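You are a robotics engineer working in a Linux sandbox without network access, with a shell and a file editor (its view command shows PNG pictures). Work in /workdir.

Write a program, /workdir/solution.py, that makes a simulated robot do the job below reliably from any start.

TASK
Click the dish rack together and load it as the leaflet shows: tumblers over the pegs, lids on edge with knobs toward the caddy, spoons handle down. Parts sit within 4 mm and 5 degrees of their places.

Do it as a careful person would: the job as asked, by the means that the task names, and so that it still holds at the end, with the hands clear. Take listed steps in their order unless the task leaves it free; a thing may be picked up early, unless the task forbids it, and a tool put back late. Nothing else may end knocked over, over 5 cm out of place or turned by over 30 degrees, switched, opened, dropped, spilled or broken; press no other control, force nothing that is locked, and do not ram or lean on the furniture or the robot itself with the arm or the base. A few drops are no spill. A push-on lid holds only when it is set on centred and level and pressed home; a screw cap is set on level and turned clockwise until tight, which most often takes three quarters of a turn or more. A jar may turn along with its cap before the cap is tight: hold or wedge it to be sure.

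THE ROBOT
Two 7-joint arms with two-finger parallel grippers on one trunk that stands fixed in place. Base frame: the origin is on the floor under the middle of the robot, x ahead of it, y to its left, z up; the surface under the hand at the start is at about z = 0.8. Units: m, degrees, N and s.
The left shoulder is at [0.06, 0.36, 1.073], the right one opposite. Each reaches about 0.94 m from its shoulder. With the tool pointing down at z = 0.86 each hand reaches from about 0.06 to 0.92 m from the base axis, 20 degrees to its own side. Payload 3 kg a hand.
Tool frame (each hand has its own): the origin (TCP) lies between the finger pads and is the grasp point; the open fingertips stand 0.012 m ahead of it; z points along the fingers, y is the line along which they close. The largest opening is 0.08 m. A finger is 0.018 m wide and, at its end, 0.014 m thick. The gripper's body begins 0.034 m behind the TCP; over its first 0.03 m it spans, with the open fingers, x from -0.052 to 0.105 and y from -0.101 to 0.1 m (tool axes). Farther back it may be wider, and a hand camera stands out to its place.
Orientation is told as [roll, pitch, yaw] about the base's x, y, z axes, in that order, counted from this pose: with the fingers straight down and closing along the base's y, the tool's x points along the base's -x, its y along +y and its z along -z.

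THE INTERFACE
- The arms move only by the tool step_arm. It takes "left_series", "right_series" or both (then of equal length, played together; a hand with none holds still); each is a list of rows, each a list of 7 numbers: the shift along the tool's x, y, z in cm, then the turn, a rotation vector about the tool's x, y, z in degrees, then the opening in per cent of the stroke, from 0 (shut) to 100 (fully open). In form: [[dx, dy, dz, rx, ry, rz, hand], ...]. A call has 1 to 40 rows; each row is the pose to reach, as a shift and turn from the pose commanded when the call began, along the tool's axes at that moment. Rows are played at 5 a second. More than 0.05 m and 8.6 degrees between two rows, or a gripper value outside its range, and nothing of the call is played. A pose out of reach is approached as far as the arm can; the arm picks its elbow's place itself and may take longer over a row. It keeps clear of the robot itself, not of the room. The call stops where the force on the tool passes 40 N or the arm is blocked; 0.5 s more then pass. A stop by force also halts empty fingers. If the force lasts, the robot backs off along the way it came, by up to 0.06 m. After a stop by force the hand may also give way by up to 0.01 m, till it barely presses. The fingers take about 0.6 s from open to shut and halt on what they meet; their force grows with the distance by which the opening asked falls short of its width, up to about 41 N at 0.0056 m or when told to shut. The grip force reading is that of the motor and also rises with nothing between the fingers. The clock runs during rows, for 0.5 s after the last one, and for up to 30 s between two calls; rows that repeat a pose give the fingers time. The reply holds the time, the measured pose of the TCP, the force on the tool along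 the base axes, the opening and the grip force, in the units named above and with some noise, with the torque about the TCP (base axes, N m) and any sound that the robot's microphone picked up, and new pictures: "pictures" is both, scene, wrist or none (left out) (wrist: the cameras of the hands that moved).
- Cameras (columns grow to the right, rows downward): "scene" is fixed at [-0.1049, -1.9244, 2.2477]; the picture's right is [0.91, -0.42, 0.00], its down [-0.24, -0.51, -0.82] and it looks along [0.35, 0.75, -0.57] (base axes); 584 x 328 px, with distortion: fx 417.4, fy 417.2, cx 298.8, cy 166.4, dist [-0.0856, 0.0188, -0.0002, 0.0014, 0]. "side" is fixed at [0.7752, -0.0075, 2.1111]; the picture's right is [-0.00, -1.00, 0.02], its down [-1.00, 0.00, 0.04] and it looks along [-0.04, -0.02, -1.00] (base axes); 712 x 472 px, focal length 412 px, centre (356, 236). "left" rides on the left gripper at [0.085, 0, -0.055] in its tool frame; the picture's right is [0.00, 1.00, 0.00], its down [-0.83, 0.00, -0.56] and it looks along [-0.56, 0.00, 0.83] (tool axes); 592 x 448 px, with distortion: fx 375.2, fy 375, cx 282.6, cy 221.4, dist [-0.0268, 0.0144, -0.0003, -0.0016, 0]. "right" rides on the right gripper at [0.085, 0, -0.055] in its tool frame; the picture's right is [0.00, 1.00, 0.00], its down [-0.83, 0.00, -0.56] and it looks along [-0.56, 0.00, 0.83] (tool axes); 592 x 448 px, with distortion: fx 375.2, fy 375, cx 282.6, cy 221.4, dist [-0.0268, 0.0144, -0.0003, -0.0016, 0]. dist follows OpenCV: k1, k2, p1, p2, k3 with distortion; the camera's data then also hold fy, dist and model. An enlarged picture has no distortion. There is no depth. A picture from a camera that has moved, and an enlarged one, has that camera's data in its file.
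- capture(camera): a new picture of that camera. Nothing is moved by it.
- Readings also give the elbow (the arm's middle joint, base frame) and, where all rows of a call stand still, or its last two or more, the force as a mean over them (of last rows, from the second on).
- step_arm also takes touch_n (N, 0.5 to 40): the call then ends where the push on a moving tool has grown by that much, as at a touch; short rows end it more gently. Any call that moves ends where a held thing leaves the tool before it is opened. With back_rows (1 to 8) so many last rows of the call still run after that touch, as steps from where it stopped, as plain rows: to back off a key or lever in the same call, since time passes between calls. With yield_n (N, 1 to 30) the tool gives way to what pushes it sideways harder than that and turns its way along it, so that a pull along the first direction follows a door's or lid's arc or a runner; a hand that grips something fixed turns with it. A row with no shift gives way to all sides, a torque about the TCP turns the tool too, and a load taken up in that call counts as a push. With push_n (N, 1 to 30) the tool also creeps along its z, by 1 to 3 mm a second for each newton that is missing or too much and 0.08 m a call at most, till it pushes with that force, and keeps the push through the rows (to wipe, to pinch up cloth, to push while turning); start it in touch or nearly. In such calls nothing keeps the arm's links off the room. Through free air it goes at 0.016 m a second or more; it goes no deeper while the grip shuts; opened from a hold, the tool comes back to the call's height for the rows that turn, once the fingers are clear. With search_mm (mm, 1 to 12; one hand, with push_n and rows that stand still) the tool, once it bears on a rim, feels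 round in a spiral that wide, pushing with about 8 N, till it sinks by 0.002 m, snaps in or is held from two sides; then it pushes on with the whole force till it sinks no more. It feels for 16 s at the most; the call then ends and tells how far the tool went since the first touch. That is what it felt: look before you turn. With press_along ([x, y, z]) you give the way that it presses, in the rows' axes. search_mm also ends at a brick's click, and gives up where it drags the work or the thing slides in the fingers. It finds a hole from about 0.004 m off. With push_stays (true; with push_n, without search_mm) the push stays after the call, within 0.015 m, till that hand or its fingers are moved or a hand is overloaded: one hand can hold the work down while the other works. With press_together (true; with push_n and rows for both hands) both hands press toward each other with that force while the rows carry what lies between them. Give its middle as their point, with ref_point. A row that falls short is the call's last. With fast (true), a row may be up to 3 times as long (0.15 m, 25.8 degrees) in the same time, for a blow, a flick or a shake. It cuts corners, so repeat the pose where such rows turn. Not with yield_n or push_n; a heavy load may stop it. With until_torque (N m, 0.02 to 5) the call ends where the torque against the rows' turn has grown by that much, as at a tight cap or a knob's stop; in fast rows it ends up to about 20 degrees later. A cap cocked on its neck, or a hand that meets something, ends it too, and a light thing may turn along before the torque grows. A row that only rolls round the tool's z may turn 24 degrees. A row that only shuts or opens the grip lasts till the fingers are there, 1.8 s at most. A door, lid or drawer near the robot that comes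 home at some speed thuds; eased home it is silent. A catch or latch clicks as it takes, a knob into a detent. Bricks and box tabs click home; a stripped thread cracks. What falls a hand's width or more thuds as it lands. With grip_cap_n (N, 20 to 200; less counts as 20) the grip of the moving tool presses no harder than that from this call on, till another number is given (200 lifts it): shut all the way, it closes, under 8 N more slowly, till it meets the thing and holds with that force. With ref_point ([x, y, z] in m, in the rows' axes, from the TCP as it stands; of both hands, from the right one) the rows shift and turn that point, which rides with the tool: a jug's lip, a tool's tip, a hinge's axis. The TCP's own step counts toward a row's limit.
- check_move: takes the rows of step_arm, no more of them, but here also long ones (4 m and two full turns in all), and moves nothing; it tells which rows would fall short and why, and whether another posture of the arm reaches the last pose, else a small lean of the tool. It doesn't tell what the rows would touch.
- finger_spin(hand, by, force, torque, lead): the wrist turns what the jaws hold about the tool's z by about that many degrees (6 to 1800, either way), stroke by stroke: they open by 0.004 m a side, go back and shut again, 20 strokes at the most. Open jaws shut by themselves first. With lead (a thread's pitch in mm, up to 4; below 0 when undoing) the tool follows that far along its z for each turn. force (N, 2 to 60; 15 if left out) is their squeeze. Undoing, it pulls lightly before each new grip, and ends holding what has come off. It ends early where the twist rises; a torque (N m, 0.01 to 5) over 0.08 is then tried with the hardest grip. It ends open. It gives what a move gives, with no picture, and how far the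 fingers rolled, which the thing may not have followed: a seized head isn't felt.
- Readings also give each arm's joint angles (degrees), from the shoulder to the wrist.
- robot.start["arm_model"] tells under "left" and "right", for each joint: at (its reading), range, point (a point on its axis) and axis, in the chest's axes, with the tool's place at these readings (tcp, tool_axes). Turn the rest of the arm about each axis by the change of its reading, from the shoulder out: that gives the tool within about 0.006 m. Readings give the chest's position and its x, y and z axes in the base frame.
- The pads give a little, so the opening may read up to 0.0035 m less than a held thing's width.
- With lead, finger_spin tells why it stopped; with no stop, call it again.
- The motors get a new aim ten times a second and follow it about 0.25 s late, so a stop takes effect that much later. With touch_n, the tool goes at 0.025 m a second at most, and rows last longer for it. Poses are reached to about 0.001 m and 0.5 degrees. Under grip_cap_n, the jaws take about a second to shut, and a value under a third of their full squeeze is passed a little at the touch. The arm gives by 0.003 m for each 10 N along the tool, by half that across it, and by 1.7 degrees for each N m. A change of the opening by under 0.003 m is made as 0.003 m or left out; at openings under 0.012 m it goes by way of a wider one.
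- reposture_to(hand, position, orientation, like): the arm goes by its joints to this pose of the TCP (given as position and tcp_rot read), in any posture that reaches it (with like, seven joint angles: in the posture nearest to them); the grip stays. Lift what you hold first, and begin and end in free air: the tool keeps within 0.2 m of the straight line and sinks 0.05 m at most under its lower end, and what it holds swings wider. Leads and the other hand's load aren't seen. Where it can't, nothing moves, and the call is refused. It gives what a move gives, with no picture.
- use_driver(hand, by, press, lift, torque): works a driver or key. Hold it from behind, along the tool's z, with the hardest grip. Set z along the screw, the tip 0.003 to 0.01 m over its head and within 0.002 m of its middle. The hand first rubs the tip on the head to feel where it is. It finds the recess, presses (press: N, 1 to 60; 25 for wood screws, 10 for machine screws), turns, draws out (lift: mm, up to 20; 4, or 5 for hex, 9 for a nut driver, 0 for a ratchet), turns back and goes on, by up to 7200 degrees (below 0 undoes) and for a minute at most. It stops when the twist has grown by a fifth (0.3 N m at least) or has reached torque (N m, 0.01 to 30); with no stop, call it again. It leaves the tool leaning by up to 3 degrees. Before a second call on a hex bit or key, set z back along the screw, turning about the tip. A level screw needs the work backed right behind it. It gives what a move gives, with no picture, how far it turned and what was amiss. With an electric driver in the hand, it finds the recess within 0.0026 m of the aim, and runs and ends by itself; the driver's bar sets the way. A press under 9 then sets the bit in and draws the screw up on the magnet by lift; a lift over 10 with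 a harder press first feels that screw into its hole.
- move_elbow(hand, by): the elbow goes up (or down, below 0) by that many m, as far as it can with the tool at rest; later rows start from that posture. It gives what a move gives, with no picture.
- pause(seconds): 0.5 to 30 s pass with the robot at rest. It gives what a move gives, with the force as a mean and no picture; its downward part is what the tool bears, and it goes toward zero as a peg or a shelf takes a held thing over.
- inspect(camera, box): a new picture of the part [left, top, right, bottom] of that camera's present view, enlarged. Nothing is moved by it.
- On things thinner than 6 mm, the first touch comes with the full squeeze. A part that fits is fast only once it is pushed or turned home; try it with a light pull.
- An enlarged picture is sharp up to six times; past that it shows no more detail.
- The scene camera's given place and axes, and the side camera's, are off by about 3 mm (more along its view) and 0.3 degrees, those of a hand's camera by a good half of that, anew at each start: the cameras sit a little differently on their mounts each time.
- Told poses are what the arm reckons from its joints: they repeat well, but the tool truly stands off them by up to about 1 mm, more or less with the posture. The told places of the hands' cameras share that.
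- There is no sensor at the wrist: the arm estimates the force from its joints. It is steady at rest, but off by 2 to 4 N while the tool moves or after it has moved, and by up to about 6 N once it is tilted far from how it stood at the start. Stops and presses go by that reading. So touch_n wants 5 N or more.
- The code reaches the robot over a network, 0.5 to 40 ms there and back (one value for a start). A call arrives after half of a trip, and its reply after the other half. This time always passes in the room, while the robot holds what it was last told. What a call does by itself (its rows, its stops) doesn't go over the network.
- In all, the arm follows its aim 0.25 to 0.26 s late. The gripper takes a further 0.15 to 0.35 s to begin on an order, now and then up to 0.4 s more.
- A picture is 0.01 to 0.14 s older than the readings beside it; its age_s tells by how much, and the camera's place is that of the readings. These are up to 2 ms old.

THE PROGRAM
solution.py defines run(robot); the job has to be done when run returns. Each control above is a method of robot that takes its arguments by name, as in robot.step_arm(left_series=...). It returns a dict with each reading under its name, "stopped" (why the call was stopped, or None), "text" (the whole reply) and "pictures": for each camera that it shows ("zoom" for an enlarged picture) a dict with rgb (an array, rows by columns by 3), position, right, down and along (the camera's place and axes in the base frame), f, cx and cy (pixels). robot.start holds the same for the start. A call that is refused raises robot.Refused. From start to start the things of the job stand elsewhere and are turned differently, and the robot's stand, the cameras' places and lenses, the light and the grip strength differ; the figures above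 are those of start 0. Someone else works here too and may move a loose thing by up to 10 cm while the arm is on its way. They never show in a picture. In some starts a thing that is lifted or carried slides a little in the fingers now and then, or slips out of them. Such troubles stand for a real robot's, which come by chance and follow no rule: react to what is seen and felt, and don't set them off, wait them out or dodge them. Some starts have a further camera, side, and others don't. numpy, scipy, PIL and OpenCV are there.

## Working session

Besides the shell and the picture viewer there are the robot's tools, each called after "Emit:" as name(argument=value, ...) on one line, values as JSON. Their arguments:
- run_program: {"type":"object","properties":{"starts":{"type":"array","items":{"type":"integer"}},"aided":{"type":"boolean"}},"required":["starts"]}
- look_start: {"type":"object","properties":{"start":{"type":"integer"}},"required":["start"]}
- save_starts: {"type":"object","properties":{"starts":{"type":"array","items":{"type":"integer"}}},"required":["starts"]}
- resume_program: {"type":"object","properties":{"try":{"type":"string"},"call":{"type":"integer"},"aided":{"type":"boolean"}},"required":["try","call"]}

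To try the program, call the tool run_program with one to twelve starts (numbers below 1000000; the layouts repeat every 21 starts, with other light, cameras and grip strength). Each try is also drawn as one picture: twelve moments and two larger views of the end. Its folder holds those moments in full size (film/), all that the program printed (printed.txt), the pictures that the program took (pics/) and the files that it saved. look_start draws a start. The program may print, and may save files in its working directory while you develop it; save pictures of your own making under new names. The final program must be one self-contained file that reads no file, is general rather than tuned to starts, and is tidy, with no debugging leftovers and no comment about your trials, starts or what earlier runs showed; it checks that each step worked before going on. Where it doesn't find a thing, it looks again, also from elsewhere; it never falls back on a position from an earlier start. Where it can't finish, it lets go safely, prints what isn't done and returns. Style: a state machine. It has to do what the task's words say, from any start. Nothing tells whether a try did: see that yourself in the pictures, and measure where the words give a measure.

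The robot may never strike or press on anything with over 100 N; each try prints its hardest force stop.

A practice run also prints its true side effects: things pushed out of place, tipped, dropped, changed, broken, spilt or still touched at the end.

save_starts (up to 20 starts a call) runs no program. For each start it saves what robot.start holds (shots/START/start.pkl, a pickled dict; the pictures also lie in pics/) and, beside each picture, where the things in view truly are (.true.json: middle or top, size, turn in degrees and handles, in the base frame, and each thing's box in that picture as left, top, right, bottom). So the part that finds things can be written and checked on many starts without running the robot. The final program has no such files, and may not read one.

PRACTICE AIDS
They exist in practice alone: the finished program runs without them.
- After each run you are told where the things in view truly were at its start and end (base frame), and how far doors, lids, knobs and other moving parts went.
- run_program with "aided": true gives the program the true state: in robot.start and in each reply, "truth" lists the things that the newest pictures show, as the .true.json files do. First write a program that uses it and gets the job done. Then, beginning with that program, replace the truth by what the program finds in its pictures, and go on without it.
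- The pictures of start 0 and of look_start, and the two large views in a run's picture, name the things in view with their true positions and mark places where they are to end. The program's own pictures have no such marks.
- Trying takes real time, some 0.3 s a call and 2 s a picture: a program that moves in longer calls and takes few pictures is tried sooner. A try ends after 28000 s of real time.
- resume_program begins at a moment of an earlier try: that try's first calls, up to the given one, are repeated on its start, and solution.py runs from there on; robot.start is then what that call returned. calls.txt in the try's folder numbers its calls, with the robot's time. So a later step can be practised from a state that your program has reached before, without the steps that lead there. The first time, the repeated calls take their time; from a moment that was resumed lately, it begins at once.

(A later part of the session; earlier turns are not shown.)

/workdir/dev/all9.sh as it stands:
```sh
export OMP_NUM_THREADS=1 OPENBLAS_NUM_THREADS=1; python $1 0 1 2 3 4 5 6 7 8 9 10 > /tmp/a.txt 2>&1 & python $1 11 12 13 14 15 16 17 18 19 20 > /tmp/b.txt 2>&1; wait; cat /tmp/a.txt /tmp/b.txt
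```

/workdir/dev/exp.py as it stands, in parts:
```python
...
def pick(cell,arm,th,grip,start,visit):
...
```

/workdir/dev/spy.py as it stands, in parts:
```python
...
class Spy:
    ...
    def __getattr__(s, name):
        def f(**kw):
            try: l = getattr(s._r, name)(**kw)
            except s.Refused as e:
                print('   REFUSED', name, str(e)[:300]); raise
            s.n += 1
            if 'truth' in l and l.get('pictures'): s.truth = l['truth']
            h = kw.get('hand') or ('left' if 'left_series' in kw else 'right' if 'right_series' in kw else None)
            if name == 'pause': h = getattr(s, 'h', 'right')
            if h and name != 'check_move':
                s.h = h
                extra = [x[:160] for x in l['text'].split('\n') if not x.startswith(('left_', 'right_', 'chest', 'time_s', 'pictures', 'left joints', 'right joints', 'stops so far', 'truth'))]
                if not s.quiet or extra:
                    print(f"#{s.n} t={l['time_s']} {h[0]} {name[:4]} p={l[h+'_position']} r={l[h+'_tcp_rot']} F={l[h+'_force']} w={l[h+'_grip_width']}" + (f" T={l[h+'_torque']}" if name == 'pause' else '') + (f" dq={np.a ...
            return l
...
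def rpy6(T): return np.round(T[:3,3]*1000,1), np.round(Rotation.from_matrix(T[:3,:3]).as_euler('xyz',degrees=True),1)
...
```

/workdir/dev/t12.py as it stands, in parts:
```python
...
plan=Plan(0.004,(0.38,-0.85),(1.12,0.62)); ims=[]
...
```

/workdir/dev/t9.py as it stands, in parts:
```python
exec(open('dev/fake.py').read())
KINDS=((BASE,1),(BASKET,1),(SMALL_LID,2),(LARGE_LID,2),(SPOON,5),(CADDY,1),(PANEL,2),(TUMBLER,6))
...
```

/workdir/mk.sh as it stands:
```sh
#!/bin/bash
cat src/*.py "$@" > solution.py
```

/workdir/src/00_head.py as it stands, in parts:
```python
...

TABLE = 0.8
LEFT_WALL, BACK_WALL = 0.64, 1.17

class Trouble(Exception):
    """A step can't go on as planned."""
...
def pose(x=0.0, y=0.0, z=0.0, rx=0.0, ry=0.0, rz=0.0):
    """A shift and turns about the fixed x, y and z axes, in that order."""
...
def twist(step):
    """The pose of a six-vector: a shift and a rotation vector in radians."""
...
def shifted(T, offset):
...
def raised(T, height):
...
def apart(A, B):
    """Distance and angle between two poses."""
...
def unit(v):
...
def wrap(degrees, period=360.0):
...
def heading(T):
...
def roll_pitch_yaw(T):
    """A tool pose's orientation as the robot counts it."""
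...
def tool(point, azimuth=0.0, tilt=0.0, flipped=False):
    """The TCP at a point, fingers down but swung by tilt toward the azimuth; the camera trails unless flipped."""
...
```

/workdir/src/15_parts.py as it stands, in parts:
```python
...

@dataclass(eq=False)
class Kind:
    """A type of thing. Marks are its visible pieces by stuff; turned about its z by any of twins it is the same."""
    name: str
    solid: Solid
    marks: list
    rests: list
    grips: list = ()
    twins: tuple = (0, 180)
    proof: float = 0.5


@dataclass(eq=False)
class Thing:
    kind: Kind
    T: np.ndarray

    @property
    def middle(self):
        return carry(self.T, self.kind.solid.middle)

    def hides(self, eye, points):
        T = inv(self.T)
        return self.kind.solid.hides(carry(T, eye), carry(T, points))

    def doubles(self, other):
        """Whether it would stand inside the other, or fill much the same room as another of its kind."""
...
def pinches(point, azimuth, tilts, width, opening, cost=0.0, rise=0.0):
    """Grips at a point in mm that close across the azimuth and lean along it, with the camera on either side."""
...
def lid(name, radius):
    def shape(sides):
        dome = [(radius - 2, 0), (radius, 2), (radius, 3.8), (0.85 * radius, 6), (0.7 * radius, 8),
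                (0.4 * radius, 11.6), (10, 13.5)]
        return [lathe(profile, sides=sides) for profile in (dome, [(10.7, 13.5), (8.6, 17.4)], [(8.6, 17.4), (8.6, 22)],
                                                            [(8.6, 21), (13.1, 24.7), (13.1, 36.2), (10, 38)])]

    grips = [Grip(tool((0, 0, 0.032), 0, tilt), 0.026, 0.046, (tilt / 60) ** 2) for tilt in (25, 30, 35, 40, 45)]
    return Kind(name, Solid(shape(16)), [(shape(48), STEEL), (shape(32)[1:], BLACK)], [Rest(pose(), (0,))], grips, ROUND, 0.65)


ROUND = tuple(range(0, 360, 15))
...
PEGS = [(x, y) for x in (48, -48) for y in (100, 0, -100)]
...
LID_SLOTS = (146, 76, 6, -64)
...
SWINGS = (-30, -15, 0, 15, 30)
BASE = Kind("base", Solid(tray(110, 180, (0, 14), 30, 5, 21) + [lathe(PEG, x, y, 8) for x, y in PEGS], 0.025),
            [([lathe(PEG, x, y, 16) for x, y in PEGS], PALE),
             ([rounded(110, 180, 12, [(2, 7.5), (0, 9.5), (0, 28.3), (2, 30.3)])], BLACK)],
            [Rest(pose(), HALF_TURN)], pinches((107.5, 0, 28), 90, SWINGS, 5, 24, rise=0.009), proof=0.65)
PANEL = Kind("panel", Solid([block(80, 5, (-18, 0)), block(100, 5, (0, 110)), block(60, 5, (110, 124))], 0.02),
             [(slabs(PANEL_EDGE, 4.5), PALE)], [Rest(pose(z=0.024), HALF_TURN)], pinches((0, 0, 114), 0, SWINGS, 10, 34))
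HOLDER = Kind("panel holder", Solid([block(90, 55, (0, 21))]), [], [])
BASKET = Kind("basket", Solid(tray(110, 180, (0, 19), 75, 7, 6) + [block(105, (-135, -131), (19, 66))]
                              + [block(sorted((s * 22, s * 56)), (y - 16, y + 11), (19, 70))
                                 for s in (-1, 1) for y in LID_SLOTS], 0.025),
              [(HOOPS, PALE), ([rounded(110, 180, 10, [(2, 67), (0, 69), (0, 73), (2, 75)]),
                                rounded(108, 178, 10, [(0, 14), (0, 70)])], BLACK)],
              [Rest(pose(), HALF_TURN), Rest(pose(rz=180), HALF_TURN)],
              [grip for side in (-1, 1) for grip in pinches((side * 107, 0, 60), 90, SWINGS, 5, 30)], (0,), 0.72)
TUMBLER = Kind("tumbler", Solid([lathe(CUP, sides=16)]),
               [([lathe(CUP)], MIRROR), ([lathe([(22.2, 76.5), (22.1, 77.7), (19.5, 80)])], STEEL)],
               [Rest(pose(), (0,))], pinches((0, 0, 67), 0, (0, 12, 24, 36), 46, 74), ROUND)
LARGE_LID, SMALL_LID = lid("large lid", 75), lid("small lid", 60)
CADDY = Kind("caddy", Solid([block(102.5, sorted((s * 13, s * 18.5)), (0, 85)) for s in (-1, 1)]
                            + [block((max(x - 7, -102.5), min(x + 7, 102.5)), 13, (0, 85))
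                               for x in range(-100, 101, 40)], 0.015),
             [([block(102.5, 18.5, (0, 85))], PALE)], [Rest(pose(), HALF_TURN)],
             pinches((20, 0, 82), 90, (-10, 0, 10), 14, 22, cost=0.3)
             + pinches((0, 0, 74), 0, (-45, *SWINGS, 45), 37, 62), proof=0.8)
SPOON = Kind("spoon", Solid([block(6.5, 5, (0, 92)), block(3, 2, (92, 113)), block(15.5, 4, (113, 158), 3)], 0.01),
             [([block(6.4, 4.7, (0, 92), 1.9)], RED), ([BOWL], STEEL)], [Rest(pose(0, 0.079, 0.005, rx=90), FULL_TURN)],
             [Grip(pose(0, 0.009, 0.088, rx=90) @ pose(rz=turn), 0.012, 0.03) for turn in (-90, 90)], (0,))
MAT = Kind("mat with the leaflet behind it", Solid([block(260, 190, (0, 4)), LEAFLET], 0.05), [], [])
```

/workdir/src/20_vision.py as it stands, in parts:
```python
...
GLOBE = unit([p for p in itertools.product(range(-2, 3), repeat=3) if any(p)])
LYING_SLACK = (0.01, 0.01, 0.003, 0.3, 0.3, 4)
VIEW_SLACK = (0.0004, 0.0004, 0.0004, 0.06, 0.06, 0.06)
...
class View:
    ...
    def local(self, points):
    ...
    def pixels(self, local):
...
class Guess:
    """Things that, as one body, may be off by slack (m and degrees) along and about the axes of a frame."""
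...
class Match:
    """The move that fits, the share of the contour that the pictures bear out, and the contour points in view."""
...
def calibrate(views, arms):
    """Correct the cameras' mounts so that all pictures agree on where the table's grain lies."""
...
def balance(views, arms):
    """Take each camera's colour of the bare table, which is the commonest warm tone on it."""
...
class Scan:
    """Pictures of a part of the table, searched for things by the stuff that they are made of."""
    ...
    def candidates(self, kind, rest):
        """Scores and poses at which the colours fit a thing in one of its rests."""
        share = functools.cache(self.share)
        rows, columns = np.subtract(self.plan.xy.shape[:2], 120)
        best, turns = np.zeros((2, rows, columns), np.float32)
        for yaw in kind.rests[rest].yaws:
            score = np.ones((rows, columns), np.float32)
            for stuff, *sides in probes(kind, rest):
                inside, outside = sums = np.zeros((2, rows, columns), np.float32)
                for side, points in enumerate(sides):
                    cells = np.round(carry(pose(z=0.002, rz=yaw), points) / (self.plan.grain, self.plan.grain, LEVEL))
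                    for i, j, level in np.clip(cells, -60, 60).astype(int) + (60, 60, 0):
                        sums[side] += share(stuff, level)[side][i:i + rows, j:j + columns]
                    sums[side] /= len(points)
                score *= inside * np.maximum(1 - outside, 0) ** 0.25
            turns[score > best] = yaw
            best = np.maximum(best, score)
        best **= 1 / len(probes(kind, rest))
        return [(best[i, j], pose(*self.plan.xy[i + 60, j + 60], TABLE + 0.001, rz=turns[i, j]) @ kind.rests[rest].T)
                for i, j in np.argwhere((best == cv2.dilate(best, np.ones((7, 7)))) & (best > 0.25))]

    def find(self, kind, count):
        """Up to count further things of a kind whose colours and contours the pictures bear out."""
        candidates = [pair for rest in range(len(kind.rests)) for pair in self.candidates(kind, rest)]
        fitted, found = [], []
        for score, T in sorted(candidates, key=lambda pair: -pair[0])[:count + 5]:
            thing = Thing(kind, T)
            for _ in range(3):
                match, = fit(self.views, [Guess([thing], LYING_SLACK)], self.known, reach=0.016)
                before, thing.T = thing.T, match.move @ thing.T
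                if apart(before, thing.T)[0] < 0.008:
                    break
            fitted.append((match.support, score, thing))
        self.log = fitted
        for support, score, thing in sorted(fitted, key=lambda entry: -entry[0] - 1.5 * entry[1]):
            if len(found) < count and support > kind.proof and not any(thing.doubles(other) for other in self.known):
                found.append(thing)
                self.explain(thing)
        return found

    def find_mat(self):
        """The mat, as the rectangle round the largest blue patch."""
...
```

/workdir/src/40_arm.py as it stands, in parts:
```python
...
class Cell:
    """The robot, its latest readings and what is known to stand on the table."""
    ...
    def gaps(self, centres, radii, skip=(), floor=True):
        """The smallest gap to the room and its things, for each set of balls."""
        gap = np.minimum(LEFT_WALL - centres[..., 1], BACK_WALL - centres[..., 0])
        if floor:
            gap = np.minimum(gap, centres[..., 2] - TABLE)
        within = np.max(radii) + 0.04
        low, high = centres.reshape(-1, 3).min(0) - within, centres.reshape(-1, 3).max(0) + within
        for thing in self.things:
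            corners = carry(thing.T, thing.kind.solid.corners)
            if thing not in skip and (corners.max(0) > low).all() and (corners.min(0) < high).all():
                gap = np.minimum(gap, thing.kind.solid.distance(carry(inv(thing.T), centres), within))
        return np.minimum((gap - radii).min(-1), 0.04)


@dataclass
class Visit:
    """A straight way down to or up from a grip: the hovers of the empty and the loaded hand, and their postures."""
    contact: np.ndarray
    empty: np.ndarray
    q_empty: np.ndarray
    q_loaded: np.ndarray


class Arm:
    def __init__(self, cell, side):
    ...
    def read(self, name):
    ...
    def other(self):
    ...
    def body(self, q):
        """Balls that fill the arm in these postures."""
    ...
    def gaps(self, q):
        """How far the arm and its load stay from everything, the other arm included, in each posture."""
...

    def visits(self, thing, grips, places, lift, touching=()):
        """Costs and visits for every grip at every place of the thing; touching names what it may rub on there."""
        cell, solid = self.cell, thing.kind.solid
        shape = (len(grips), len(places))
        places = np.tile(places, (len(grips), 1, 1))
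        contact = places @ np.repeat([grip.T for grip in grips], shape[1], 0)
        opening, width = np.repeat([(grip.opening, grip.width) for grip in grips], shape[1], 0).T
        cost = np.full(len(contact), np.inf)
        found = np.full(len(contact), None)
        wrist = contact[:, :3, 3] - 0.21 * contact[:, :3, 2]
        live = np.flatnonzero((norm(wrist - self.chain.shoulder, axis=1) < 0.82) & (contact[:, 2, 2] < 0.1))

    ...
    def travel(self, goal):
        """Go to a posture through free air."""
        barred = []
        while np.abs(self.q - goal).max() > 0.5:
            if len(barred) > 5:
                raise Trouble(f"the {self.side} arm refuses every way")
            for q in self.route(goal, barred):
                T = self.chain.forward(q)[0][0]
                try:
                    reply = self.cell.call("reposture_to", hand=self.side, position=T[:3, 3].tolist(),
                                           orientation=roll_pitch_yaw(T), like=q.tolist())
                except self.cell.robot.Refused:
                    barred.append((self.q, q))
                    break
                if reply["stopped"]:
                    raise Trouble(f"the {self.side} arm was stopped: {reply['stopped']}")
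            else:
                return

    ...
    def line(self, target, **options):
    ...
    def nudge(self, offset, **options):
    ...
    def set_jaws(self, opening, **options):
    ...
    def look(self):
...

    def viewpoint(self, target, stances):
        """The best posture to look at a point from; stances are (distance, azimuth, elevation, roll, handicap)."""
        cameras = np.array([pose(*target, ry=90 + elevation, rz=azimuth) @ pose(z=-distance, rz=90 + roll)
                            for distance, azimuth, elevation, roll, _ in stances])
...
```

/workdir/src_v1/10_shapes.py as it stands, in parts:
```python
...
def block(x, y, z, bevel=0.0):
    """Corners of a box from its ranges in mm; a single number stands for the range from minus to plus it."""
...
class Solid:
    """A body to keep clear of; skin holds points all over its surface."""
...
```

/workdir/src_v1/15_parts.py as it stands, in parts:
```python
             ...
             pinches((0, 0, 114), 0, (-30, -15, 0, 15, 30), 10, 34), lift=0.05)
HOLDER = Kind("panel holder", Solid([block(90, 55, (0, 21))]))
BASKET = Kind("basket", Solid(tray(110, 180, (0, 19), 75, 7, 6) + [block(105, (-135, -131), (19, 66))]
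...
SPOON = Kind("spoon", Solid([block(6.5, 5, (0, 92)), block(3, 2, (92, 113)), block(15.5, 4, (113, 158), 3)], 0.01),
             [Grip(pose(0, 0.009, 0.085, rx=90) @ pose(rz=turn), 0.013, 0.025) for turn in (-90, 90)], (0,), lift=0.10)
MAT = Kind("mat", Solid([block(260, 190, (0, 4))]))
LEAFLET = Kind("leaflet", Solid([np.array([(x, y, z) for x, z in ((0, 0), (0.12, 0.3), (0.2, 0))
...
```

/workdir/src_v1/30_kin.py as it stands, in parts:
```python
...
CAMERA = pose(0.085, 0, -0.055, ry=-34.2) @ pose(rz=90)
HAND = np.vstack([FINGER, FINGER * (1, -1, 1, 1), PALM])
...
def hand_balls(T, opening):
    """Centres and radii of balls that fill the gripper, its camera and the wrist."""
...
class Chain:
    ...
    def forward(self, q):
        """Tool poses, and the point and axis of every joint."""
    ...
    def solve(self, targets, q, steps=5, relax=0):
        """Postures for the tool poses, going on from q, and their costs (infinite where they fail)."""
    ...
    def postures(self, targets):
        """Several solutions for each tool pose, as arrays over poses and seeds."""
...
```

```bash
cd /workdir && python - <<'EOF'
s=open('src/15_parts.py').read()
a=s.index('@dataclass(eq=False)\nclass Kind'); b=s.index('@dataclass(eq=False)\nclass Thing')
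s=s[:a]+'''@dataclass(eq=False)
class Kind:
    """A type of thing.

    Marks are its visible pieces by stuff. Turned about its z by any of twins it is the same. Proof is the share of
    its contour that the pictures must bear out, and depth is how far it sinks into its seat.
    """
    name: str
    solid: Solid
    marks: list = ()
    rests: list = ()
    grips: list = ()
    twins: tuple = (0, 180)
    proof: float = 0.5
    depth: float = 0.0

    @property
    def lift(self):
        return max(self.depth + 0.035, 0.05)

    def alike(self, places):
        """The poses, for each of these, in which it fills the same room."""
        return np.array([T @ pose(rz=turn) for T in places for turn in self.twins])


'''+s[b:]
s=s.replace("grips, ROUND, 0.65)","grips, ROUND,\n                proof=0.65, depth=0.036)")
s=s.replace("rise=0.009), proof=0.65)","rise=0.009), proof=0.65)")
s=s.replace("pinches((0, 0, 114), 0, SWINGS, 10, 34))","pinches((0, 0, 114), 0, SWINGS, 10, 34),\n             depth=0.018)")
s=s.replace("SWINGS, 5, 30)], (0,), 0.72)","SWINGS, 5, 30)], (0,),\n              proof=0.72, depth=0.016)")
s=s.replace("46, 74), ROUND)","46, 74), ROUND, depth=0.045)")
s=s.replace("37, 62), proof=0.8)","37, 62), proof=0.8, depth=0.056)")
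s=s.replace("for turn in (-90, 90)], (0,))","for turn in (-90, 90)], (0,),\n             depth=0.08)")
s=s.replace("Solid([block(90, 55, (0, 21))]), [], [])","Solid([block(90, 55, (0, 21))]))").replace("LEAFLET], 0.05), [], [])","LEAFLET], 0.05))")
s+='''UNSEEN = Kind("unseen things", Solid([block((380, 1200), (-900, 640), (0, 160)),
                                      block((950, 1200), (-900, -100), (0, 320))], 0.3))


@dataclass(eq=False)
class Seat:
    """A place in the leaflet: a pose on the thing in another seat, and how far from it a thing may end."""
    name: str
    kind: Kind
    carrier: "Seat" = None
    offset: np.ndarray = None
    play: tuple = (0.003, 3.0)
    thing: Thing = None
    attempts: int = 0

    @property
    def T(self):
        return self.carrier.thing.T @ self.offset


def leaflet():
    """The seats in the order in which they are filled. The caddy's bay is at the basket's -y end."""
    base = Seat("base", BASE)
    basket = Seat("basket", BASKET, base, pose(z=0.142))
    caddy = Seat("caddy", CADDY, basket, pose(0, -0.155, 0.019))
    lids = [(LARGE_LID, 0.0985)] * 2 + [(SMALL_LID, 0.0813)] * 2
    return [base,
            *(Seat(f"end panel {n}", PANEL, base, pose(0, y, 0.032)) for n, y in enumerate((0.1695, -0.1695), 1)),
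            *(Seat(f"tumbler {n}", TUMBLER, base, pose(x / 1000, y / 1000, 0.014)) for n, (x, y) in enumerate(PEGS, 1)),
            basket,
            *(Seat(f"lid {n}", kind, basket, pose(0, y / 1000, z, rx=90), (0.008, 6.0))
              for n, (y, (kind, z)) in enumerate(zip(LID_SLOTS, lids), 1)),
            caddy,
            *(Seat(f"spoon {n}", SPOON, caddy, pose(x, 0, 0.005, rz=180), (0.008, 10.0))
              for n, x in enumerate((0.08, 0.04, 0.0, -0.04, -0.08), 1))]
'''
open('src/15_parts.py','w').write(s)

s=open('src/20_vision.py').read()
s=s.replace("LYING_SLACK = (0.01, 0.01, 0.003, 0.3, 0.3, 4)","LYING_SLACK = (0.01, 0.01, 0.0005, 0.3, 0.3, 4)")
s=s.replace("pose(*self.plan.xy[i + 60, j + 60], TABLE + 0.001, rz=turns[i, j])","pose(*self.plan.xy[i + 60, j + 60], TABLE, rz=turns[i, j])")
s=s.replace('''            thing = Thing(kind, T)
            for _ in range(3):
''','''            thing = Thing(kind, raised(T, self.floor(T)))
            for _ in range(3):
''')
s=s.replace('''    def find(self, kind, count):''','''    def floor(self, T):
        """The height of the mat if the pose lies over it."""
        spots = [carry(inv(thing.T), T[:3, 3]) * (1, 1, 0) for thing in self.known if thing.kind is MAT]
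        return 0.004 if any(MAT.solid.distance(spot[None], 0.01)[0] < 0.0001 for spot in spots) else 0.0

    def find(self, kind, count):''')
open('src/20_vision.py','w').write(s)

s=open('src/40_arm.py').read()
s=s.replace('''    def visits(self, thing, grips, places, lift, touching=()):
        """Costs and visits for every grip at every place of the thing; touching names what it may rub on there."""
        cell, solid = self.cell, thing.kind.solid
''','''    def visits(self, thing, grips, places):
        """Costs and visits for every grip at every place of the thing, which may rub on what it touches there."""
        cell, solid, lift = self.cell, thing.kind.solid, thing.kind.lift
        touching = cell.touching(Thing(thing.kind, places[0]))
''')
s=s.replace('''        return np.minimum((gap - radii).min(-1), 0.04)

''','''        return np.minimum((gap - radii).min(-1), 0.04)

    def touching(self, thing):
        skin = carry(thing.T, thing.kind.solid.skin)
        return [other for other in self.things if other.kind.solid.distance(carry(inv(other.T), skin), 0.01).min() < 0.004]

    def room(self, thing, places):
        """How far the thing would stay from all else and from the table's edge, standing at each place."""
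        skin = carry(places, thing.kind.solid.skin)
        edge = np.minimum(skin[..., 0] - TABLE_FRONT, TABLE_LEFT - skin[..., 1]).min(-1)
        return np.minimum(self.gaps(skin, 0.0, [thing], floor=False), edge)

''')
s=s.replace('''        """Go to a posture through free air."""
        barred = []
''','''        """Go to a posture through free air."""
        if self.gaps(goal)[0] < 0:
            raise Trouble(f"there is no room for the {self.side} arm")
        barred = []
''')
s=s.replace('''    def viewpoint(self, target, stances):''','''    def sight(self, eyes, points):
        """For each eye, the share of the points that are hidden neither by this arm nor by a thing."""
        centres, radii = self.body(self.q)
        shares = []
        for eye in eyes:
            rays, balls = points - eye, centres[0] - eye
            nearest = np.clip(rays @ balls.T / (rays * rays).sum(1, keepdims=True), 0, 1)[..., None] * rays[:, None]
            seen = (norm(nearest - balls, axis=2) > radii).all(1)
            for thing in self.cell.things:
                seen[seen] = ~thing.hides(eye, points[seen])
            shares.append(seen.mean())
        return np.array(shares)

    def viewpoint(self, target, stances):''')
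open('src/40_arm.py','w').write(s)
s=open('src/00_head.py').read()
s=s.replace("TABLE = 0.8\n","TABLE, TABLE_FRONT, TABLE_LEFT = 0.8, 0.42, 0.5\n")
open('src/00_head.py','w').write(s)
EOF
cat > src/50_job.py <<'EOF'


# ---------------------------------------------------------------- choosing moves

@dataclass
class Move:
    """Which arm takes a thing with which grip, and where it leaves it."""
    cost: float
    arm: Arm
    thing: Thing
    grip: Grip
    start: np.ndarray
    take: Visit
    end: np.ndarray
    leave: Visit


def moves(arm, thing, grips, starts, ends):
    """The cheapest move of one arm to each end that it can reach."""
    found = []
    take_cost, takes = arm.visits(thing, grips, starts)
    usable = np.flatnonzero(np.isfinite(take_cost).any(1))
    if not len(usable):
        return found
    leave_cost, leaves = arm.visits(thing, [grips[g] for g in usable], ends)
    for e in np.flatnonzero(np.isfinite(leave_cost).any(0)):
        found.append(min((Move(take_cost[g, s] + leave_cost[k, e] + grips[g].cost
                               + np.abs(takes[g, s].q_loaded - leaves[k, e].q_loaded).max() / 200,
                               arm, thing, grips[g], starts[s], takes[g, s], ends[e], leaves[k, e])
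                          for k, g in enumerate(usable) if np.isfinite(leave_cost[k, e])
                          for s in np.flatnonzero(np.isfinite(take_cost[g]))), key=lambda move: move.cost))
    return found


def cheapest(cell, thing, start, goals, handicap=lambda T: 0.0):
    """The best move of either arm from a pose to one of the goals, or None."""
    kind = thing.kind
    found = [move for arm in cell.arms for move in moves(arm, thing, kind.grips, kind.alike([start]), kind.alike(goals))]
    for move in found:
        move.cost += handicap(move.end)
    return min(found, key=lambda move: move.cost, default=None)


def parking(cell, thing):
    """Free places on the table, the roomiest and nearest to both arms first."""
    places = np.array([pose(x, y, TABLE, rz=yaw) @ rest.T for x in np.arange(0.48, 1.0, 0.04)
                       for y in np.arange(-0.28, 0.45, 0.04) for rest in thing.kind.rests
                       for yaw in range(0, rest.yaws[-1] + 1, 30)])
    room = np.concatenate([cell.room(thing, some) for some in np.array_split(places, 20)])
    order = np.argsort(norm(places[:, :2, 3] - (0.62, 0.1), axis=1) - 10 * room)
    return places[order[room[order] > 0.012]]


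def by_way_of_table(cell, thing, goals, handicap):
    """The first of two moves that bring a thing to a goal by setting it down in between, or None."""
    kind, found = thing.kind, []
    places = parking(cell, thing)
    for k in range(0, len(places), 24):
        some = kind.alike(places[k:k + 24])
        firsts = [move for arm in cell.arms for move in moves(arm, thing, kind.grips, kind.alike([thing.T]), some)]
        for first in sorted(firsts, key=lambda move: move.cost)[:8]:
            second = cheapest(cell, thing, first.end, goals, handicap)
            if second:
                found.append((first.cost + second.cost, first))
        if len(found) >= 5:
            break
    return min(found, key=lambda pair: pair[0], default=(0, None))[1]


def rack_places(cell, base):
    """Where the base can stand so that the arms reach every seat, and a handicap for such a pose."""
    def handicap(T):
        return (((T[0, 3] - 0.76) / 0.02) ** 2 + ((T[1, 3] + 0.1) / 0.06) ** 2 + (wrap(heading(T), 180) / 8) ** 2
                + 4 * math.exp(-cell.room(base, T[None])[0] / 0.012))

    places = np.array([pose(x, y, TABLE, rz=yaw) for x in np.arange(0.73, 0.805, 0.01)
                       for y in np.arange(-0.22, 0.01, 0.01) for yaw in range(-12, 13, 4)])
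    return sorted(places[cell.room(base, places) > 0.004], key=handicap)[:12], handicap


# ---------------------------------------------------------------- the job

SURVEY = {
    "left": [((0.50, 0.38), 0.46, 0, 72, 0), ((0.86, 0.33), 0.50, 10, 60, 180), ((0.83, 0.08), 0.50, -25, 58, 0),
             ((0.52, 0.02), 0.44, -80, 68, 0), ((0.56, 0.20), 0.46, 0, 86, 0), ((0.68, 0.36), 0.44, 35, 66, 60)],
    "right": [((0.52, -0.62), 0.46, 0, 72, 0), ((0.80, -0.55), 0.48, -10, 60, 180), ((0.83, -0.18), 0.50, 25, 58, 0),
              ((0.52, -0.15), 0.44, 80, 68, 0), ((0.56, -0.40), 0.46, 0, 86, 0), ((0.62, -0.60), 0.44, -60, 66, 0)],
}
SEARCH_ORDER = (BASE, BASKET, SMALL_LID, LARGE_LID, SPOON, CADDY, PANEL, TUMBLER)
HELD_SLACK = (0.003, 0.0012, 0.003, 1, 5, 1)
RACK_SLACK = (0.003, 0.003, 0.0012, 0.2, 0.2, 0.8)
SEATED_SLACK = (0.003, 0.003, 0.002, 3, 3, 2)
MOST_ATTEMPTS, MOST_SURVEYS = 6, 12


class Job:
    """The state machine: each state is a method that returns the next one, or None at the end."""

    def __init__(self, robot):
        self.cell = Cell(robot)
        self.seats = leaflet()
        self.seat = self.move = self.goal = None
        self.surveys = self.troubles = 0

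    def run(self):
        state = self.survey
        while state:
            try:
                state = state()
            except (Trouble, self.cell.robot.Refused) as trouble:
                print(f"{state.__name__}: {trouble}")
                self.troubles += 1
                state = None if state == self.finish else self.recover if self.troubles < 25 else self.finish
        undone = [seat.name for seat in self.seats if not seat.thing]
        print("Not done: " + ", ".join(undone) if undone else "The rack is clicked together and loaded.")

    @property
    def rack(self):
        return [seat.thing for seat in self.seats if seat.thing]

    def shift_rack(self, move):
        for thing in self.rack:
            thing.T = move @ thing.T

    # -- states

    def survey(self):
        """Look over the table with both hands and find every part that isn't in its seat."""
        cell, before = self.cell, self.cell.things
        cell.things = [Thing(UNSEEN, pose(z=TABLE)), *self.rack]
        swing, views = (0, 25, -25)[self.surveys % 3], []
        for arm in cell.arms:
            arm.other.travel(arm.other.home)
            arm.set_jaws(0.08)
            for spot, distance, azimuth, elevation, roll in SURVEY[arm.side]:
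                q = arm.viewpoint((*spot, TABLE), [(distance + more, azimuth + swing, elevation, roll + turn,
                                                    abs(turn) / 30 + 10 * more)
                                                   for turn in (0, -30, 30, -60, 60) for more in (0, 0.06, 0.12)])
                if q is not None:
                    arm.travel(q)
                    views.append(arm.look())
        if not self.surveys:
            balance(views, cell.arms)
            calibrate(views, cell.arms)
        self.surveys += 1
        scan = Scan(views, self.rack)
        scan.find_mat()
        wanted = [seat.kind for seat in self.seats if not seat.thing]
        found = {kind: scan.find(kind, wanted.count(kind)) for kind in SEARCH_ORDER if kind in wanted}
        cell.things = scan.known + [thing for thing in before if thing.kind is HOLDER]
        panels = found.get(PANEL, [])
        if len(panels) == 2 and norm(panels[0].middle - panels[1].middle) < 0.08:
            holder = Thing(HOLDER, pose(*(panels[0].middle + panels[1].middle)[:2] / 2, TABLE, rz=heading(panels[0].T)))
            cell.things = scan.known + [holder]
        complete = sum(map(len, found.values())) == len(wanted) and any(thing.kind is MAT for thing in cell.things)
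        return self.choose if complete or self.surveys % 3 == 0 else self.survey

    def choose(self):
        """Take the next empty seat and plan a move that brings a thing to it, or nearer to it."""
        cell = self.cell
        self.seat = seat = next((seat for seat in self.seats if not seat.thing), None)
        if seat is None:
            return self.finish
        seat.attempts += 1
        if seat.attempts > MOST_ATTEMPTS or self.surveys > MOST_SURVEYS:
            return self.finish
        loose = [thing for thing in cell.things if thing.kind is seat.kind and thing not in self.rack]
        if not loose:
            return self.survey
        if seat.carrier:
            base = self.rack[0].T
            self.shift_rack(pose(*base[:2, 3], TABLE, rz=heading(base)) @ inv(base))
            goals, handicap = [seat.T], lambda T: 0.0
        else:
            goals, handicap = rack_places(cell, loose[0])
            if not goals:
                raise Trouble("there is no room for the rack")
        loose.sort(key=lambda thing: norm(thing.middle - goals[0][:3, 3]))
        direct = (cheapest(cell, thing, thing.T, goals, handicap) for thing in loose)
        self.move = next((move for move in direct if move), None)
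        self.parks = self.move is None
        if self.parks:
            self.move = by_way_of_table(cell, loose[0], goals, handicap)
        if self.move is None:
            raise Trouble(f"no arm can bring a {seat.kind.name} to its seat")
        return self.approach

    def approach(self):
        """Close in on the thing, checking on the way that it is still there."""
        move, arm, thing = self.move, self.move.arm, self.move.thing
        thing.T = move.start
        arm.other.travel(arm.other.home)
        if arm.opening < 0.08:
            arm.set_jaws(0.08)
        arm.travel(move.take.q_empty)
        way = move.take.empty[:3, 3] - move.take.contact[:3, 3]
        for share in (0.35, 0.0):
            match, = fit([arm.look()], [Guess([thing], (0.004, 0.004, 0.0005, 0.3, 0.3, 3))], self.cell.things)
            if match.support < 0.7 * thing.kind.proof:
                raise Trouble(f"the {thing.kind.name} is no longer where it was")
            thing.T = match.move @ thing.T
            arm.opening = move.grip.opening
            target = shifted(thing.T @ move.grip.T, share * way)
            if arm.line(target, **({"pace": 0.03} if share else {"touch_n": 10}))["stopped"]:
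                if apart(arm.T, target)[0] > 0.004:
                    raise Trouble(f"the hand met something on its way to the {thing.kind.name}")
        return self.grasp

    def grasp(self):
        """Shut the jaws and lift the thing."""
        move, arm, thing = self.move, self.move.arm, self.move.thing
        arm.set_jaws(0.0)
        if abs(arm.width - move.grip.width) > 0.0035:
            raise Trouble(f"the jaws missed the {thing.kind.name}")
        arm.load, arm.held = thing, inv(arm.T) @ thing.T
        for height, pace in ((0.01, 0.01), (thing.kind.lift - 0.01, 0.03)):
            if arm.nudge((0, 0, height), pace=pace)["stopped"]:
                raise Trouble(f"the {thing.kind.name} didn't come up")
        return self.carry

    def carry(self):
        self.move.arm.travel(self.move.leave.q_loaded)
        return self.align if self.seat.carrier and not self.parks else self.set_down

    def set_down(self):
        """Stand the thing on the table."""
        move, arm = self.move, self.move.arm
        self.measure([arm.look()])
        self.goal = move.end
        arm.line(raised(move.end, 0.012) @ inv(arm.held), pace=0.02)
        arm.line(raised(move.end, -0.004) @ inv(arm.held), touch_n=7)
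        return self.release

    def align(self):
        """Bring the thing just over its seat, measuring both with the cameras of the two hands."""
        move, arm, seat = self.move, self.move.arm, self.seat
        twin = inv(seat.T) @ move.end if self.goal is None else self.twin
        self.twin = twin
        self.post_watcher()
        for _ in range(2):
            self.measure([arm.look(), arm.other.look()], self.landmarks())
            self.goal = seat.T @ twin
            arm.line(raised(self.goal, seat.kind.depth + 0.008) @ inv(arm.held), pace=0.02)
        return self.insert

    def insert(self):
        """Lower the thing into its seat; a panel is pressed till it clicks."""
        arm, seat = self.move.arm, self.seat
        extra = {PANEL: -0.002, BASKET: -0.003, CADDY: -0.003, TUMBLER: -0.003, SPOON: 0.003}.get(seat.kind, 0.0)
        reply = arm.line(raised(self.goal, extra) @ inv(arm.held), touch_n=8)
        short = arm.load.T[2, 3] - self.goal[2, 3]
        if short > 0.008:
            seat.attempts += 1
            arm.nudge((0, 0, seat.kind.lift - short), pace=0.02)
            if seat.attempts > MOST_ATTEMPTS:
                raise Trouble(f"the {seat.kind.name} doesn't go into its seat")
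            return self.align
        if seat.kind is PANEL:
            for _ in range(16):
                if "snap" in reply["text"]:
                    break
                reply = arm.nudge((0, 0, -0.002), hold=1)
            arm.nudge((0, 0, 0.0003 * max(arm.read("force")[2], 0)))
        return self.release

    def release(self):
        move, arm = self.move, self.move.arm
        arm.load = None
        arm.set_jaws(move.grip.opening)
        arm.nudge(move.leave.empty[:3, 3] - move.leave.contact[:3, 3], pace=0.025)
        arm.set_jaws(0.08)
        move.thing.T = self.goal
        return self.check

    def check(self):
        """See where the thing has come to rest, and count the seat as filled if it is there."""
        move, seat, thing = self.move, self.seat, self.move.thing
        self.goal = None
        if self.parks or not seat.carrier:
            match, = fit([move.arm.look()], [Guess([thing], LYING_SLACK)], self.cell.things)
            thing.T = match.move @ thing.T
            if not self.parks:
                seat.thing = thing
                if thing.T[0, 0] < 0:
                    thing.T = thing.T @ pose(rz=180)
            return self.choose
        views = [move.arm.look(), move.arm.other.look()]
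        placed, rack = fit(views, [Guess([thing], SEATED_SLACK), Guess(self.landmarks(), RACK_SLACK)],
                           self.cell.things, views[0])
        thing.T = placed.move @ thing.T
        self.shift_rack(rack.move)
        goal = seat.T @ self.twin
        shift, turn = norm(thing.middle - Thing(thing.kind, goal).middle), apart(thing.T, goal)[1]
        print("   CHECK", seat.name, np.round((thing.middle - Thing(thing.kind, goal).middle) * 1000, 1), round(turn, 1))
        thing.T = thing.T @ inv(self.twin)
        seat.thing = thing
        return self.choose

    def recover(self):
        return self.finish

    def finish(self):
        """Take both hands away."""
        for arm in sorted(self.cell.arms, key=lambda arm: arm is not self.move.arm):
            arm.travel(arm.home)

    # -- helpers of the states

    def landmarks(self):
        """The things by which the seat is told."""
        return [self.seat.carrier.thing] + [thing for thing in self.rack if self.seat.kind is BASKET and thing.kind is PANEL]

    def post_watcher(self):
        """Send the free hand to where it sees the load and its seat from another side than the carrying hand."""
        arm, load = self.move.arm, self.move.thing
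        target = (load.middle + carry(self.move.end, load.kind.solid.middle)) / 2
        near = np.vstack([carry(thing.T, thing.kind.solid.skin) for thing in self.landmarks()])
        near = near[np.argsort(cdist(near, carry(load.T, load.kind.solid.skin)).min(1))[:40]]
        skin = carry(load.T, load.kind.solid.skin)
        points = np.vstack([near, skin[::max(len(skin) // 40, 1)]]) + (0, 0, 0.003)
        reach = 0.3 + norm(load.kind.solid.high - load.kind.solid.low) / 4
        stances = np.array([(reach + more, azimuth, elevation, 0, 6 * more) for more in (0, 0.1)
                            for azimuth in range(-120, 121, 20) for elevation in (20, 35, 50)], float)
        rays = np.array([pose(ry=90 + elevation, rz=azimuth)[:3, 2] for _, azimuth, elevation, _, _ in stances])
        own = unit(target - (arm.T @ CAMERA)[:3, 3])
        stances[:, 4] += 2 * (rays @ own) ** 2 - 10 * arm.sight(target - stances[:, :1] * rays, points)
        q = arm.other.viewpoint(target, stances)
        if q is not None:
            arm.other.travel(q)

    def measure(self, views, landmarks=()):
        """Find how the load sits in the hand, however it has slid, and where the rack stands."""
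        arm, load = self.move.arm, self.move.thing
        others, tries = [thing for thing in self.cell.things if thing is not load], []
        for slide in (0, -5, 5, -10, 10):
            T = arm.T @ pose(ry=slide) @ arm.held
            guesses = [Guess([Thing(load.kind, T)], HELD_SLACK, arm.T)] + ([Guess(landmarks, RACK_SLACK)] if landmarks else [])
            matches = fit(views, guesses, others, views[0])
            tries.append((matches[0].support - abs(slide) / 400, matches[0].move @ T, matches))
        _, load.T, matches = max(tries, key=lambda entry: entry[0])
        arm.held = inv(arm.T) @ load.T
        if landmarks:
            self.shift_rack(matches[1].move)
        return matches


def run(robot):
    Job(robot).run()
EOF
cat > dev/sim.py <<'EOF'
# kinematic dry run of the whole job on a surveyed layout
exec(open('dev/fake.py').read())
kinds={k.name:k for k in list(globals().values()) if isinstance(k,Kind)}
class Kin:
    class Refused(Exception): pass
    def __init__(s,start): s.start=start; s.l=dict(start); s.job=None; s.calls=0; s.travel=0
    def arm(s,h): return [a for a in s.job.cell.arms if a.side==h][0]
    def put(s,h,q):
        T=s.arm(h).chain.forward(q)[0][0]; s.l=dict(s.l); s.l.update({h+'_position':T[:3,3],h+'_tcp_rot':roll_pitch_yaw(T),h+'_joint angles':q,'stopped':None,'text':'snap'}); s.calls+=1; return s.l
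    def reposture_to(s,hand,position,orientation,like): s.travel+=1; return s.put(hand,np.array(like))
    def step_arm(s,**kw):
        h='left' if 'left_series' in kw else 'right'; a=s.arm(h); T0=a.T; q=a.q[None]
        for r in kw[h+'_series']:
            q,c=a.chain.solve((T0@twist(np.r_[np.array(r[:3])/100,np.radians(r[3:6])]))[None],q,8)
            if not np.isfinite(c[0]): print('   IK short',h)
        s.put(h,q[0]); s.l[h+'_grip_width']=r[6]/1250 if r[6] else s.job.move.grip.width; return s.l
def fit(views,guesses,*a,**k): return [Match(np.eye(4),1.0,100) for g in guesses]
Arm.look=lambda s:None
class Dry(Job):
    def survey(s):
        if s.surveys: return s.finish
        s.surveys=1
        for a in s.cell.arms: s.cell.reading=s.cell.robot.put(a.side,a.home)
        return s.choose
    def approach(s):
        m=s.move; s.log.append(f"{s.seat.name[:3]}{'P' if s.parks else ''}:{m.arm.side[0]}{m.thing.kind.grips.index(m.grip) if 0 else [g is m.grip for g in m.thing.kind.grips].index(True)}/{m.cost:.0f}"+(f'@{m.end[0,3]:.2f},{m.end[1,3]:.2f},{heading(m.end):.0f}' if s.parks or not s.seat.carrier else ''))
        return Job.approach(s)
    def post_watcher(s):
        o=s.move.arm.other; q=o.q; Job.post_watcher(s)
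        if np.allclose(q,o.q): s.log.append('NOWATCH')
import builtins
def print(*a,**k):
    if 'CHECK' not in str(a[0]): builtins.print(*a,**k)
for n in map(int,sys.argv[1:]):
    d=pickle.load(open(f'sv/{n}.pkl','rb')); r=Kin(d['start']); j=r.job=Dry(r); j.log=[]; t=time.time()
    j.cell.things=th=[Thing(kinds[k],T) for k,T in pickle.load(open(f'sv/found{n}.pkl','rb'))]
    p=[x for x in th if x.kind is PANEL]; th.append(Thing(HOLDER,pose(*(p[0].middle+p[1].middle)[:2]/2,TABLE,rz=heading(p[0].T))))
    j.run(); print(n,'%.0fs'%(time.time()-t),r.calls,r.travel,*j.log,flush=True)
EOF
bash dev/all9.sh dev/t9.py | cut -c1-22 | tr '\n' ' '; python dev/sim.py 3
```

```text
0 21s e=1.6 p=70 [ 680 1 17s e=2.6 p=70 [ 685 2 18s e=2.0 p=71 [ 673 3 19s e=2.3 p=70 [ 681 4 18s e=2.0 p=70 [ 696 5 18s e=3.6 p=70 [ 684 6 18s e=2.7 p=70 [ 670 7 18s e=2.4 p=70 [ 689 8 18s e=2.0 p=70 [ 679 9 19s e=2.6 p=70 [ 691 10 17s e=2.7 p=70 [ 66 11 24s e=2.4 p=71 [ 69 12 19s e=2.9 p=70 [ 68 13 22s e=2.3 p=71 [ 67 14 20s e=4.2 p=70 [ 68 15 23s e=2.1 p=70 [ 67 16 21s e=2.1 p=71 [ 67 17 22s e=1.4 p=70 [ 68 18 20s e=3.2 p=70 [ 68 19 19s e=2.5 p=70 [ 71 20 21s e=1.6 p=70 [ 69 choose: no arm can bring a small lid to its seatTraceback (most recent call last):
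  File "/workdir/dev/sim.py", line 38, in <module>
    j.run(); print(n,'%.0fs'%(time.time()-t),r.calls,r.travel,*j.log,flush=True)
    ~~~~~^^
  File "/workdir/src/50_job.py", line 109, in run
    state = state()
  File "/workdir/src/50_job.py", line 304, in finish
    for arm in sorted(self.cell.arms, key=lambda arm: arm is not self.move.arm):
               ~~~~~~^^^^^^^^^^^^^^^^^^^^^^^^^^^^^^^^^^^^^^^^^^^^^^^^^^^^^^^^^^
  File "/workdir/src/50_job.py", line 304, in <lambda>
    for arm in sorted(self.cell.arms, key=lambda arm: arm is not self.move.arm):
                                                                 ^^^^^^^^^^^^^
AttributeError: 'NoneType' object has no attribute 'arm'
```

```bash
cd /workdir && python - <<'EOF'
s=open('dev/sim.py').read()
s=s.replace("    def post_watcher(s):","""    def finish(s):
        if s.seat:
            k=s.seat.kind; th=[t for t in s.cell.things if t.kind is k and t not in s.rack][0]
            for a in s.cell.arms:
                print('   why',s.seat.name,a.side,a.visits(th,k.grips,k.alike([th.T]))[0].min(1).round(0),a.visits(th,k.grips,k.alike([s.seat.T]))[0].min(1).round(0) if s.seat.carrier else '')
            pickle.dump([(t.kind.name,t.T) for t in s.cell.things],open('/tmp/stuck.pkl','wb'))
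    def post_watcher(s):""")
open('dev/sim.py','w').write(s)
EOF
python dev/sim.py 3 4
```

```text
choose: no arm can bring a small lid to its seat
   why lid 4 left [inf inf inf inf inf] [inf inf inf inf inf]
   why lid 4 right [ 0.  0.  1. inf inf] [inf inf inf inf  2.]
Not done: lid 4, caddy, spoon 1, spoon 2, spoon 3, spoon 4, spoon 5
3 17s 217 71 bas:r5/1@0.76,-0.10,180 end:l7/1 end:r4/1 tum:r4/2 tum:r5/2 tum:r7/2 tum:r2/2 tum:r1/1 tum:r7/2 bas:l3/3 lid:r1/3 lid:r1/2 lid:r1/4
choose: no arm can bring a small lid to its seat
   why lid 4 left [inf inf inf inf inf] [inf inf inf inf inf]
   why lid 4 right [ 0.  0.  1.  2. inf] [inf inf inf inf  2.]
Not done: lid 4, caddy, spoon 1, spoon 2, spoon 3, spoon 4, spoon 5
4 16s 231 75 bas:r5/1@0.76,-0.11,180 end:l2/1 end:r5/1 tum:r4/2 tum:r5/2 tum:r7/2 tum:r2/2 tum:r0/1 tum:r7/2 basP:l13/2@0.84,0.32,90 bas:l3/1 lid:r1/3 lid:r2/3 lid:r1/4
```

```bash
cd /workdir && cat > dev/t15.py <<'EOF'
exec(open('dev/fake.py').read())
bk=Thing(BASKET,pose())
for slot,z in ((-64,0.0813),(6,0.0813)):
  for gz in (0.031,0.034):
    for tilt in (20,25,30,35,38,40,45):
        g=tool((0,0,gz),0,tilt)
        c,r=hand_balls(g,0.046); pick=(c[:,2]-r); own=(SMALL_LID.solid.distance(c,0.06)-r)
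        res=[]
        for tw in range(0,360,15):
            c,r=hand_balls(pose(0,slot/1000,z,rx=90)@pose(rz=tw)@g,0.046); d=BASKET.solid.distance(c,0.1)-r; res.append((d.min(),tw,HAND[d.argmin()]*1000))
        b=max(res,key=lambda x:x[0])
        if slot<0: print(gz,tilt,'pick %.1f'%(pick.min()*1000),HAND[pick.argmin()]*1000,'own %.1f'%(own.min()*1000),'place %.1f'%(b[0]*1000),b[1],b[2])
EOF
python dev/t15.py; grep -h CHOOSE runs/01[89]*/printed.txt runs/02[01]*/printed.txt | head -20
```

```text
0.031 20 pick 18.1 [4. 5. 7. 5.] own 7.0 place -11.6 255 [-40.  -6. -68.  13.]
0.031 25 pick 18.0 [4. 5. 7. 5.] own 6.9 place -12.5 255 [-40.   6. -68.  13.]
0.031 30 pick 17.9 [4. 5. 7. 5.] own 6.9 place -7.3 270 [-40.  -6. -68.  13.]
0.031 35 pick 9.1 [ 93.   0. -64.  21.] own 6.9 place -2.0 270 [-40.  -6. -55.  13.]
0.031 38 pick 3.2 [ 93.   0. -64.  21.] own 7.0 place -2.0 270 [-40.  -6. -55.  13.]
0.031 40 pick -0.8 [ 93.   0. -64.  21.] own 7.0 place -1.8 255 [-40.   6. -55.  13.]
0.031 45 pick -10.5 [ 93.   0. -64.  21.] own 7.2 place 3.9 270 [-40.  -6. -55.  13.]
0.034 20 pick 21.1 [4. 5. 7. 5.] own 9.8 place -14.6 255 [-40.  -6. -68.  13.]
0.034 25 pick 21.0 [4. 5. 7. 5.] own 9.7 place -14.2 270 [-40.  -6. -68.  13.]
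0.034 30 pick 20.9 [4. 5. 7. 5.] own 9.7 place -7.3 270 [-40.  -6. -68.  13.]
0.034 35 pick 12.1 [ 93.   0. -64.  21.] own 9.8 place -5.0 255 [-40.  -6. -55.  13.]
0.034 38 pick 6.2 [ 93.   0. -64.  21.] own 9.9 place -4.4 270 [-40.  -6. -55.  13.]
0.034 40 pick 2.2 [ 93.   0. -64.  21.] own 9.9 place -2.0 270 [-40.  -6. -55.  13.]
0.034 45 pick -7.5 [ 93.   0. -64.  21.] own 10.1 place 3.9 270 [-40.  -6. -55.  13.]
CHOOSE large lid 1.96 right 2
CHOOSE large lid 1.65 right 1
CHOOSE small lid 2.92 right 1
CHOOSE small lid 2.88 right 1
CHOOSE caddy 1.93 left 1
CHOOSE caddy inf None inf
CHOOSE caddy 1.68 left 1
CHOOSE caddy 1.05 left 15
CHOOSE caddy 1.55 right 5
CHOOSE spoon 4.15 right 0
CHOOSE spoon 4.21 right 0
CHOOSE spoon 4.43 right 0
```

```bash
cd /workdir && cat > dev/e13.py <<'EOF'
def run(robot):
    cell=Cell(Spy(robot,quiet=True)); L,R=cell.arms; cell.things=[Thing(UNSEEN,pose(z=TABLE))]
    L.travel(L.home)
    for n,(T,az,el) in enumerate(((tool((0.6,-0.12,1.1),0,0),-90,0),(tool((0.6,-0.12,1.1),-90,0,True),-90,0))):
        q,c=R.chain.postures(T[None]); R.travel(q[0,c[0].argmin()]); R.set_jaws(0.046)
        q=L.viewpoint(carry(R.T,(0,0,-0.06)),[(0.33,az+a,el+e,r,abs(a)+abs(e)+abs(r)/50) for a in (0,10,-10,20) for e in (0,5,10,20) for r in (0,90,-90,180)]); L.travel(q); v=L.look()
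        im=cv2.resize(v.rgb,None,fx=2,fy=2,interpolation=cv2.INTER_CUBIC); im2=im.copy(); c,r=hand_balls(R.T,R.width)
        for p,rr in zip(c,r):
            l=v.local(p); cv2.circle(im2,tuple(int(x) for x in v.pixels(l)*2),int(2*375*rr/norm(l)),(0,255,0),1)
        cv2.imwrite(f'h{n}.png',np.hstack([im,im2])[...,::-1]); print(rpy6(inv(R.T)@v.T)); L.travel(L.home)
EOF
./mk.sh dev/spy.py dev/e13.py
```

```text
(no output)
```

Emit:
run_program(starts=[3], aided=true)

```text
start 3: the program ran to its end; ended at 21 s after 11 calls; force stops 0; side effects: none; picture: runs/024_start3/film.png
truly, at the start (base frame, m): rack base middle [0.797, -0.098, 0.829], turned -163.0 degrees; small tumbler middle [0.467, -0.405, 0.844], turned -91.0 degrees; small tumbler middle [0.464, -0.51, 0.844], turned -91.0 degrees; small tumbler middle [0.461, -0.615, 0.844], turned -91.0 degrees; small tumbler middle [0.562, -0.408, 0.844], turned -91.0 degrees; small tumbler middle [0.559, -0.513, 0.844], turned -91.0 degrees; small tumbler middle [0.556, -0.618, 0.844], turned -91.0 degrees; rack basket middle [0.726, 0.358, 0.837], turned 177.0 degrees; large washed lid middle [0.856, -0.43, 0.823], turned -91.0 degrees; large washed lid middle [0.851, -0.615, 0.823], turned -91.0 degrees; small washed lid middle [0.686, -0.431, 0.823], turned -91.0 degrees; small washed lid middle [0.682, -0.596, 0.823], turned -91.0 degrees; spoon caddy middle [0.517, 0.431, 0.842], turned -63.0 degrees; red-handled spoon middle [0.5, 0.044, 0.805], turned 92.0 degrees; red-handled spoon middle [0.526, -0.021, 0.805], turned 100.0 degrees; red-handled spoon middle [0.516, -0.099, 0.805], turned 99.0 degrees
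truly, at the end (base frame, m): rack base middle [0.797, -0.098, 0.829], turned -163.0 degrees; small tumbler middle [0.467, -0.405, 0.844], turned -91.0 degrees; small tumbler middle [0.464, -0.51, 0.844], turned -91.0 degrees; small tumbler middle [0.461, -0.615, 0.844], turned -91.0 degrees; small tumbler middle [0.562, -0.408, 0.844], turned -91.0 degrees; small tumbler middle [0.559, -0.513, 0.844], turned -91.0 degrees; small tumbler middle [0.556, -0.618, 0.844], turned -91.0 degrees; rack basket middle [0.726, 0.358, 0.837], turned 177.0 degrees; large washed lid middle [0.856, -0.43, 0.823], turned -91.0 degrees; large washed lid middle [0.851, -0.615, 0.823], turned -91.0 degrees; small washed lid middle [0.686, -0.431, 0.823], turned -91.0 degrees; small washed lid middle [0.682, -0.596, 0.823], turned -91.0 degrees; spoon caddy middle [0.517, 0.431, 0.842], turned -63.0 degrees; red-handled spoon middle [0.5, 0.044, 0.805], turned 92.0 degrees; red-handled spoon middle [0.526, -0.021, 0.805], turned 100.0 degrees; red-handled spoon middle [0.516, -0.099, 0.805], turned 99.0 degrees
(array([  1.4, 329.8, -58.7]), array([-90.1,   0. , 179.8]))
(array([-329.6,    1.9,  -60.8]), array([-89.8,   0.1, -90.3]))
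```

```bash
cd /workdir && python mont.py v/a.png 1 0.7 runs/024_start3/h0.png runs/024_start3/h1.png
```

```text
(no output)
```

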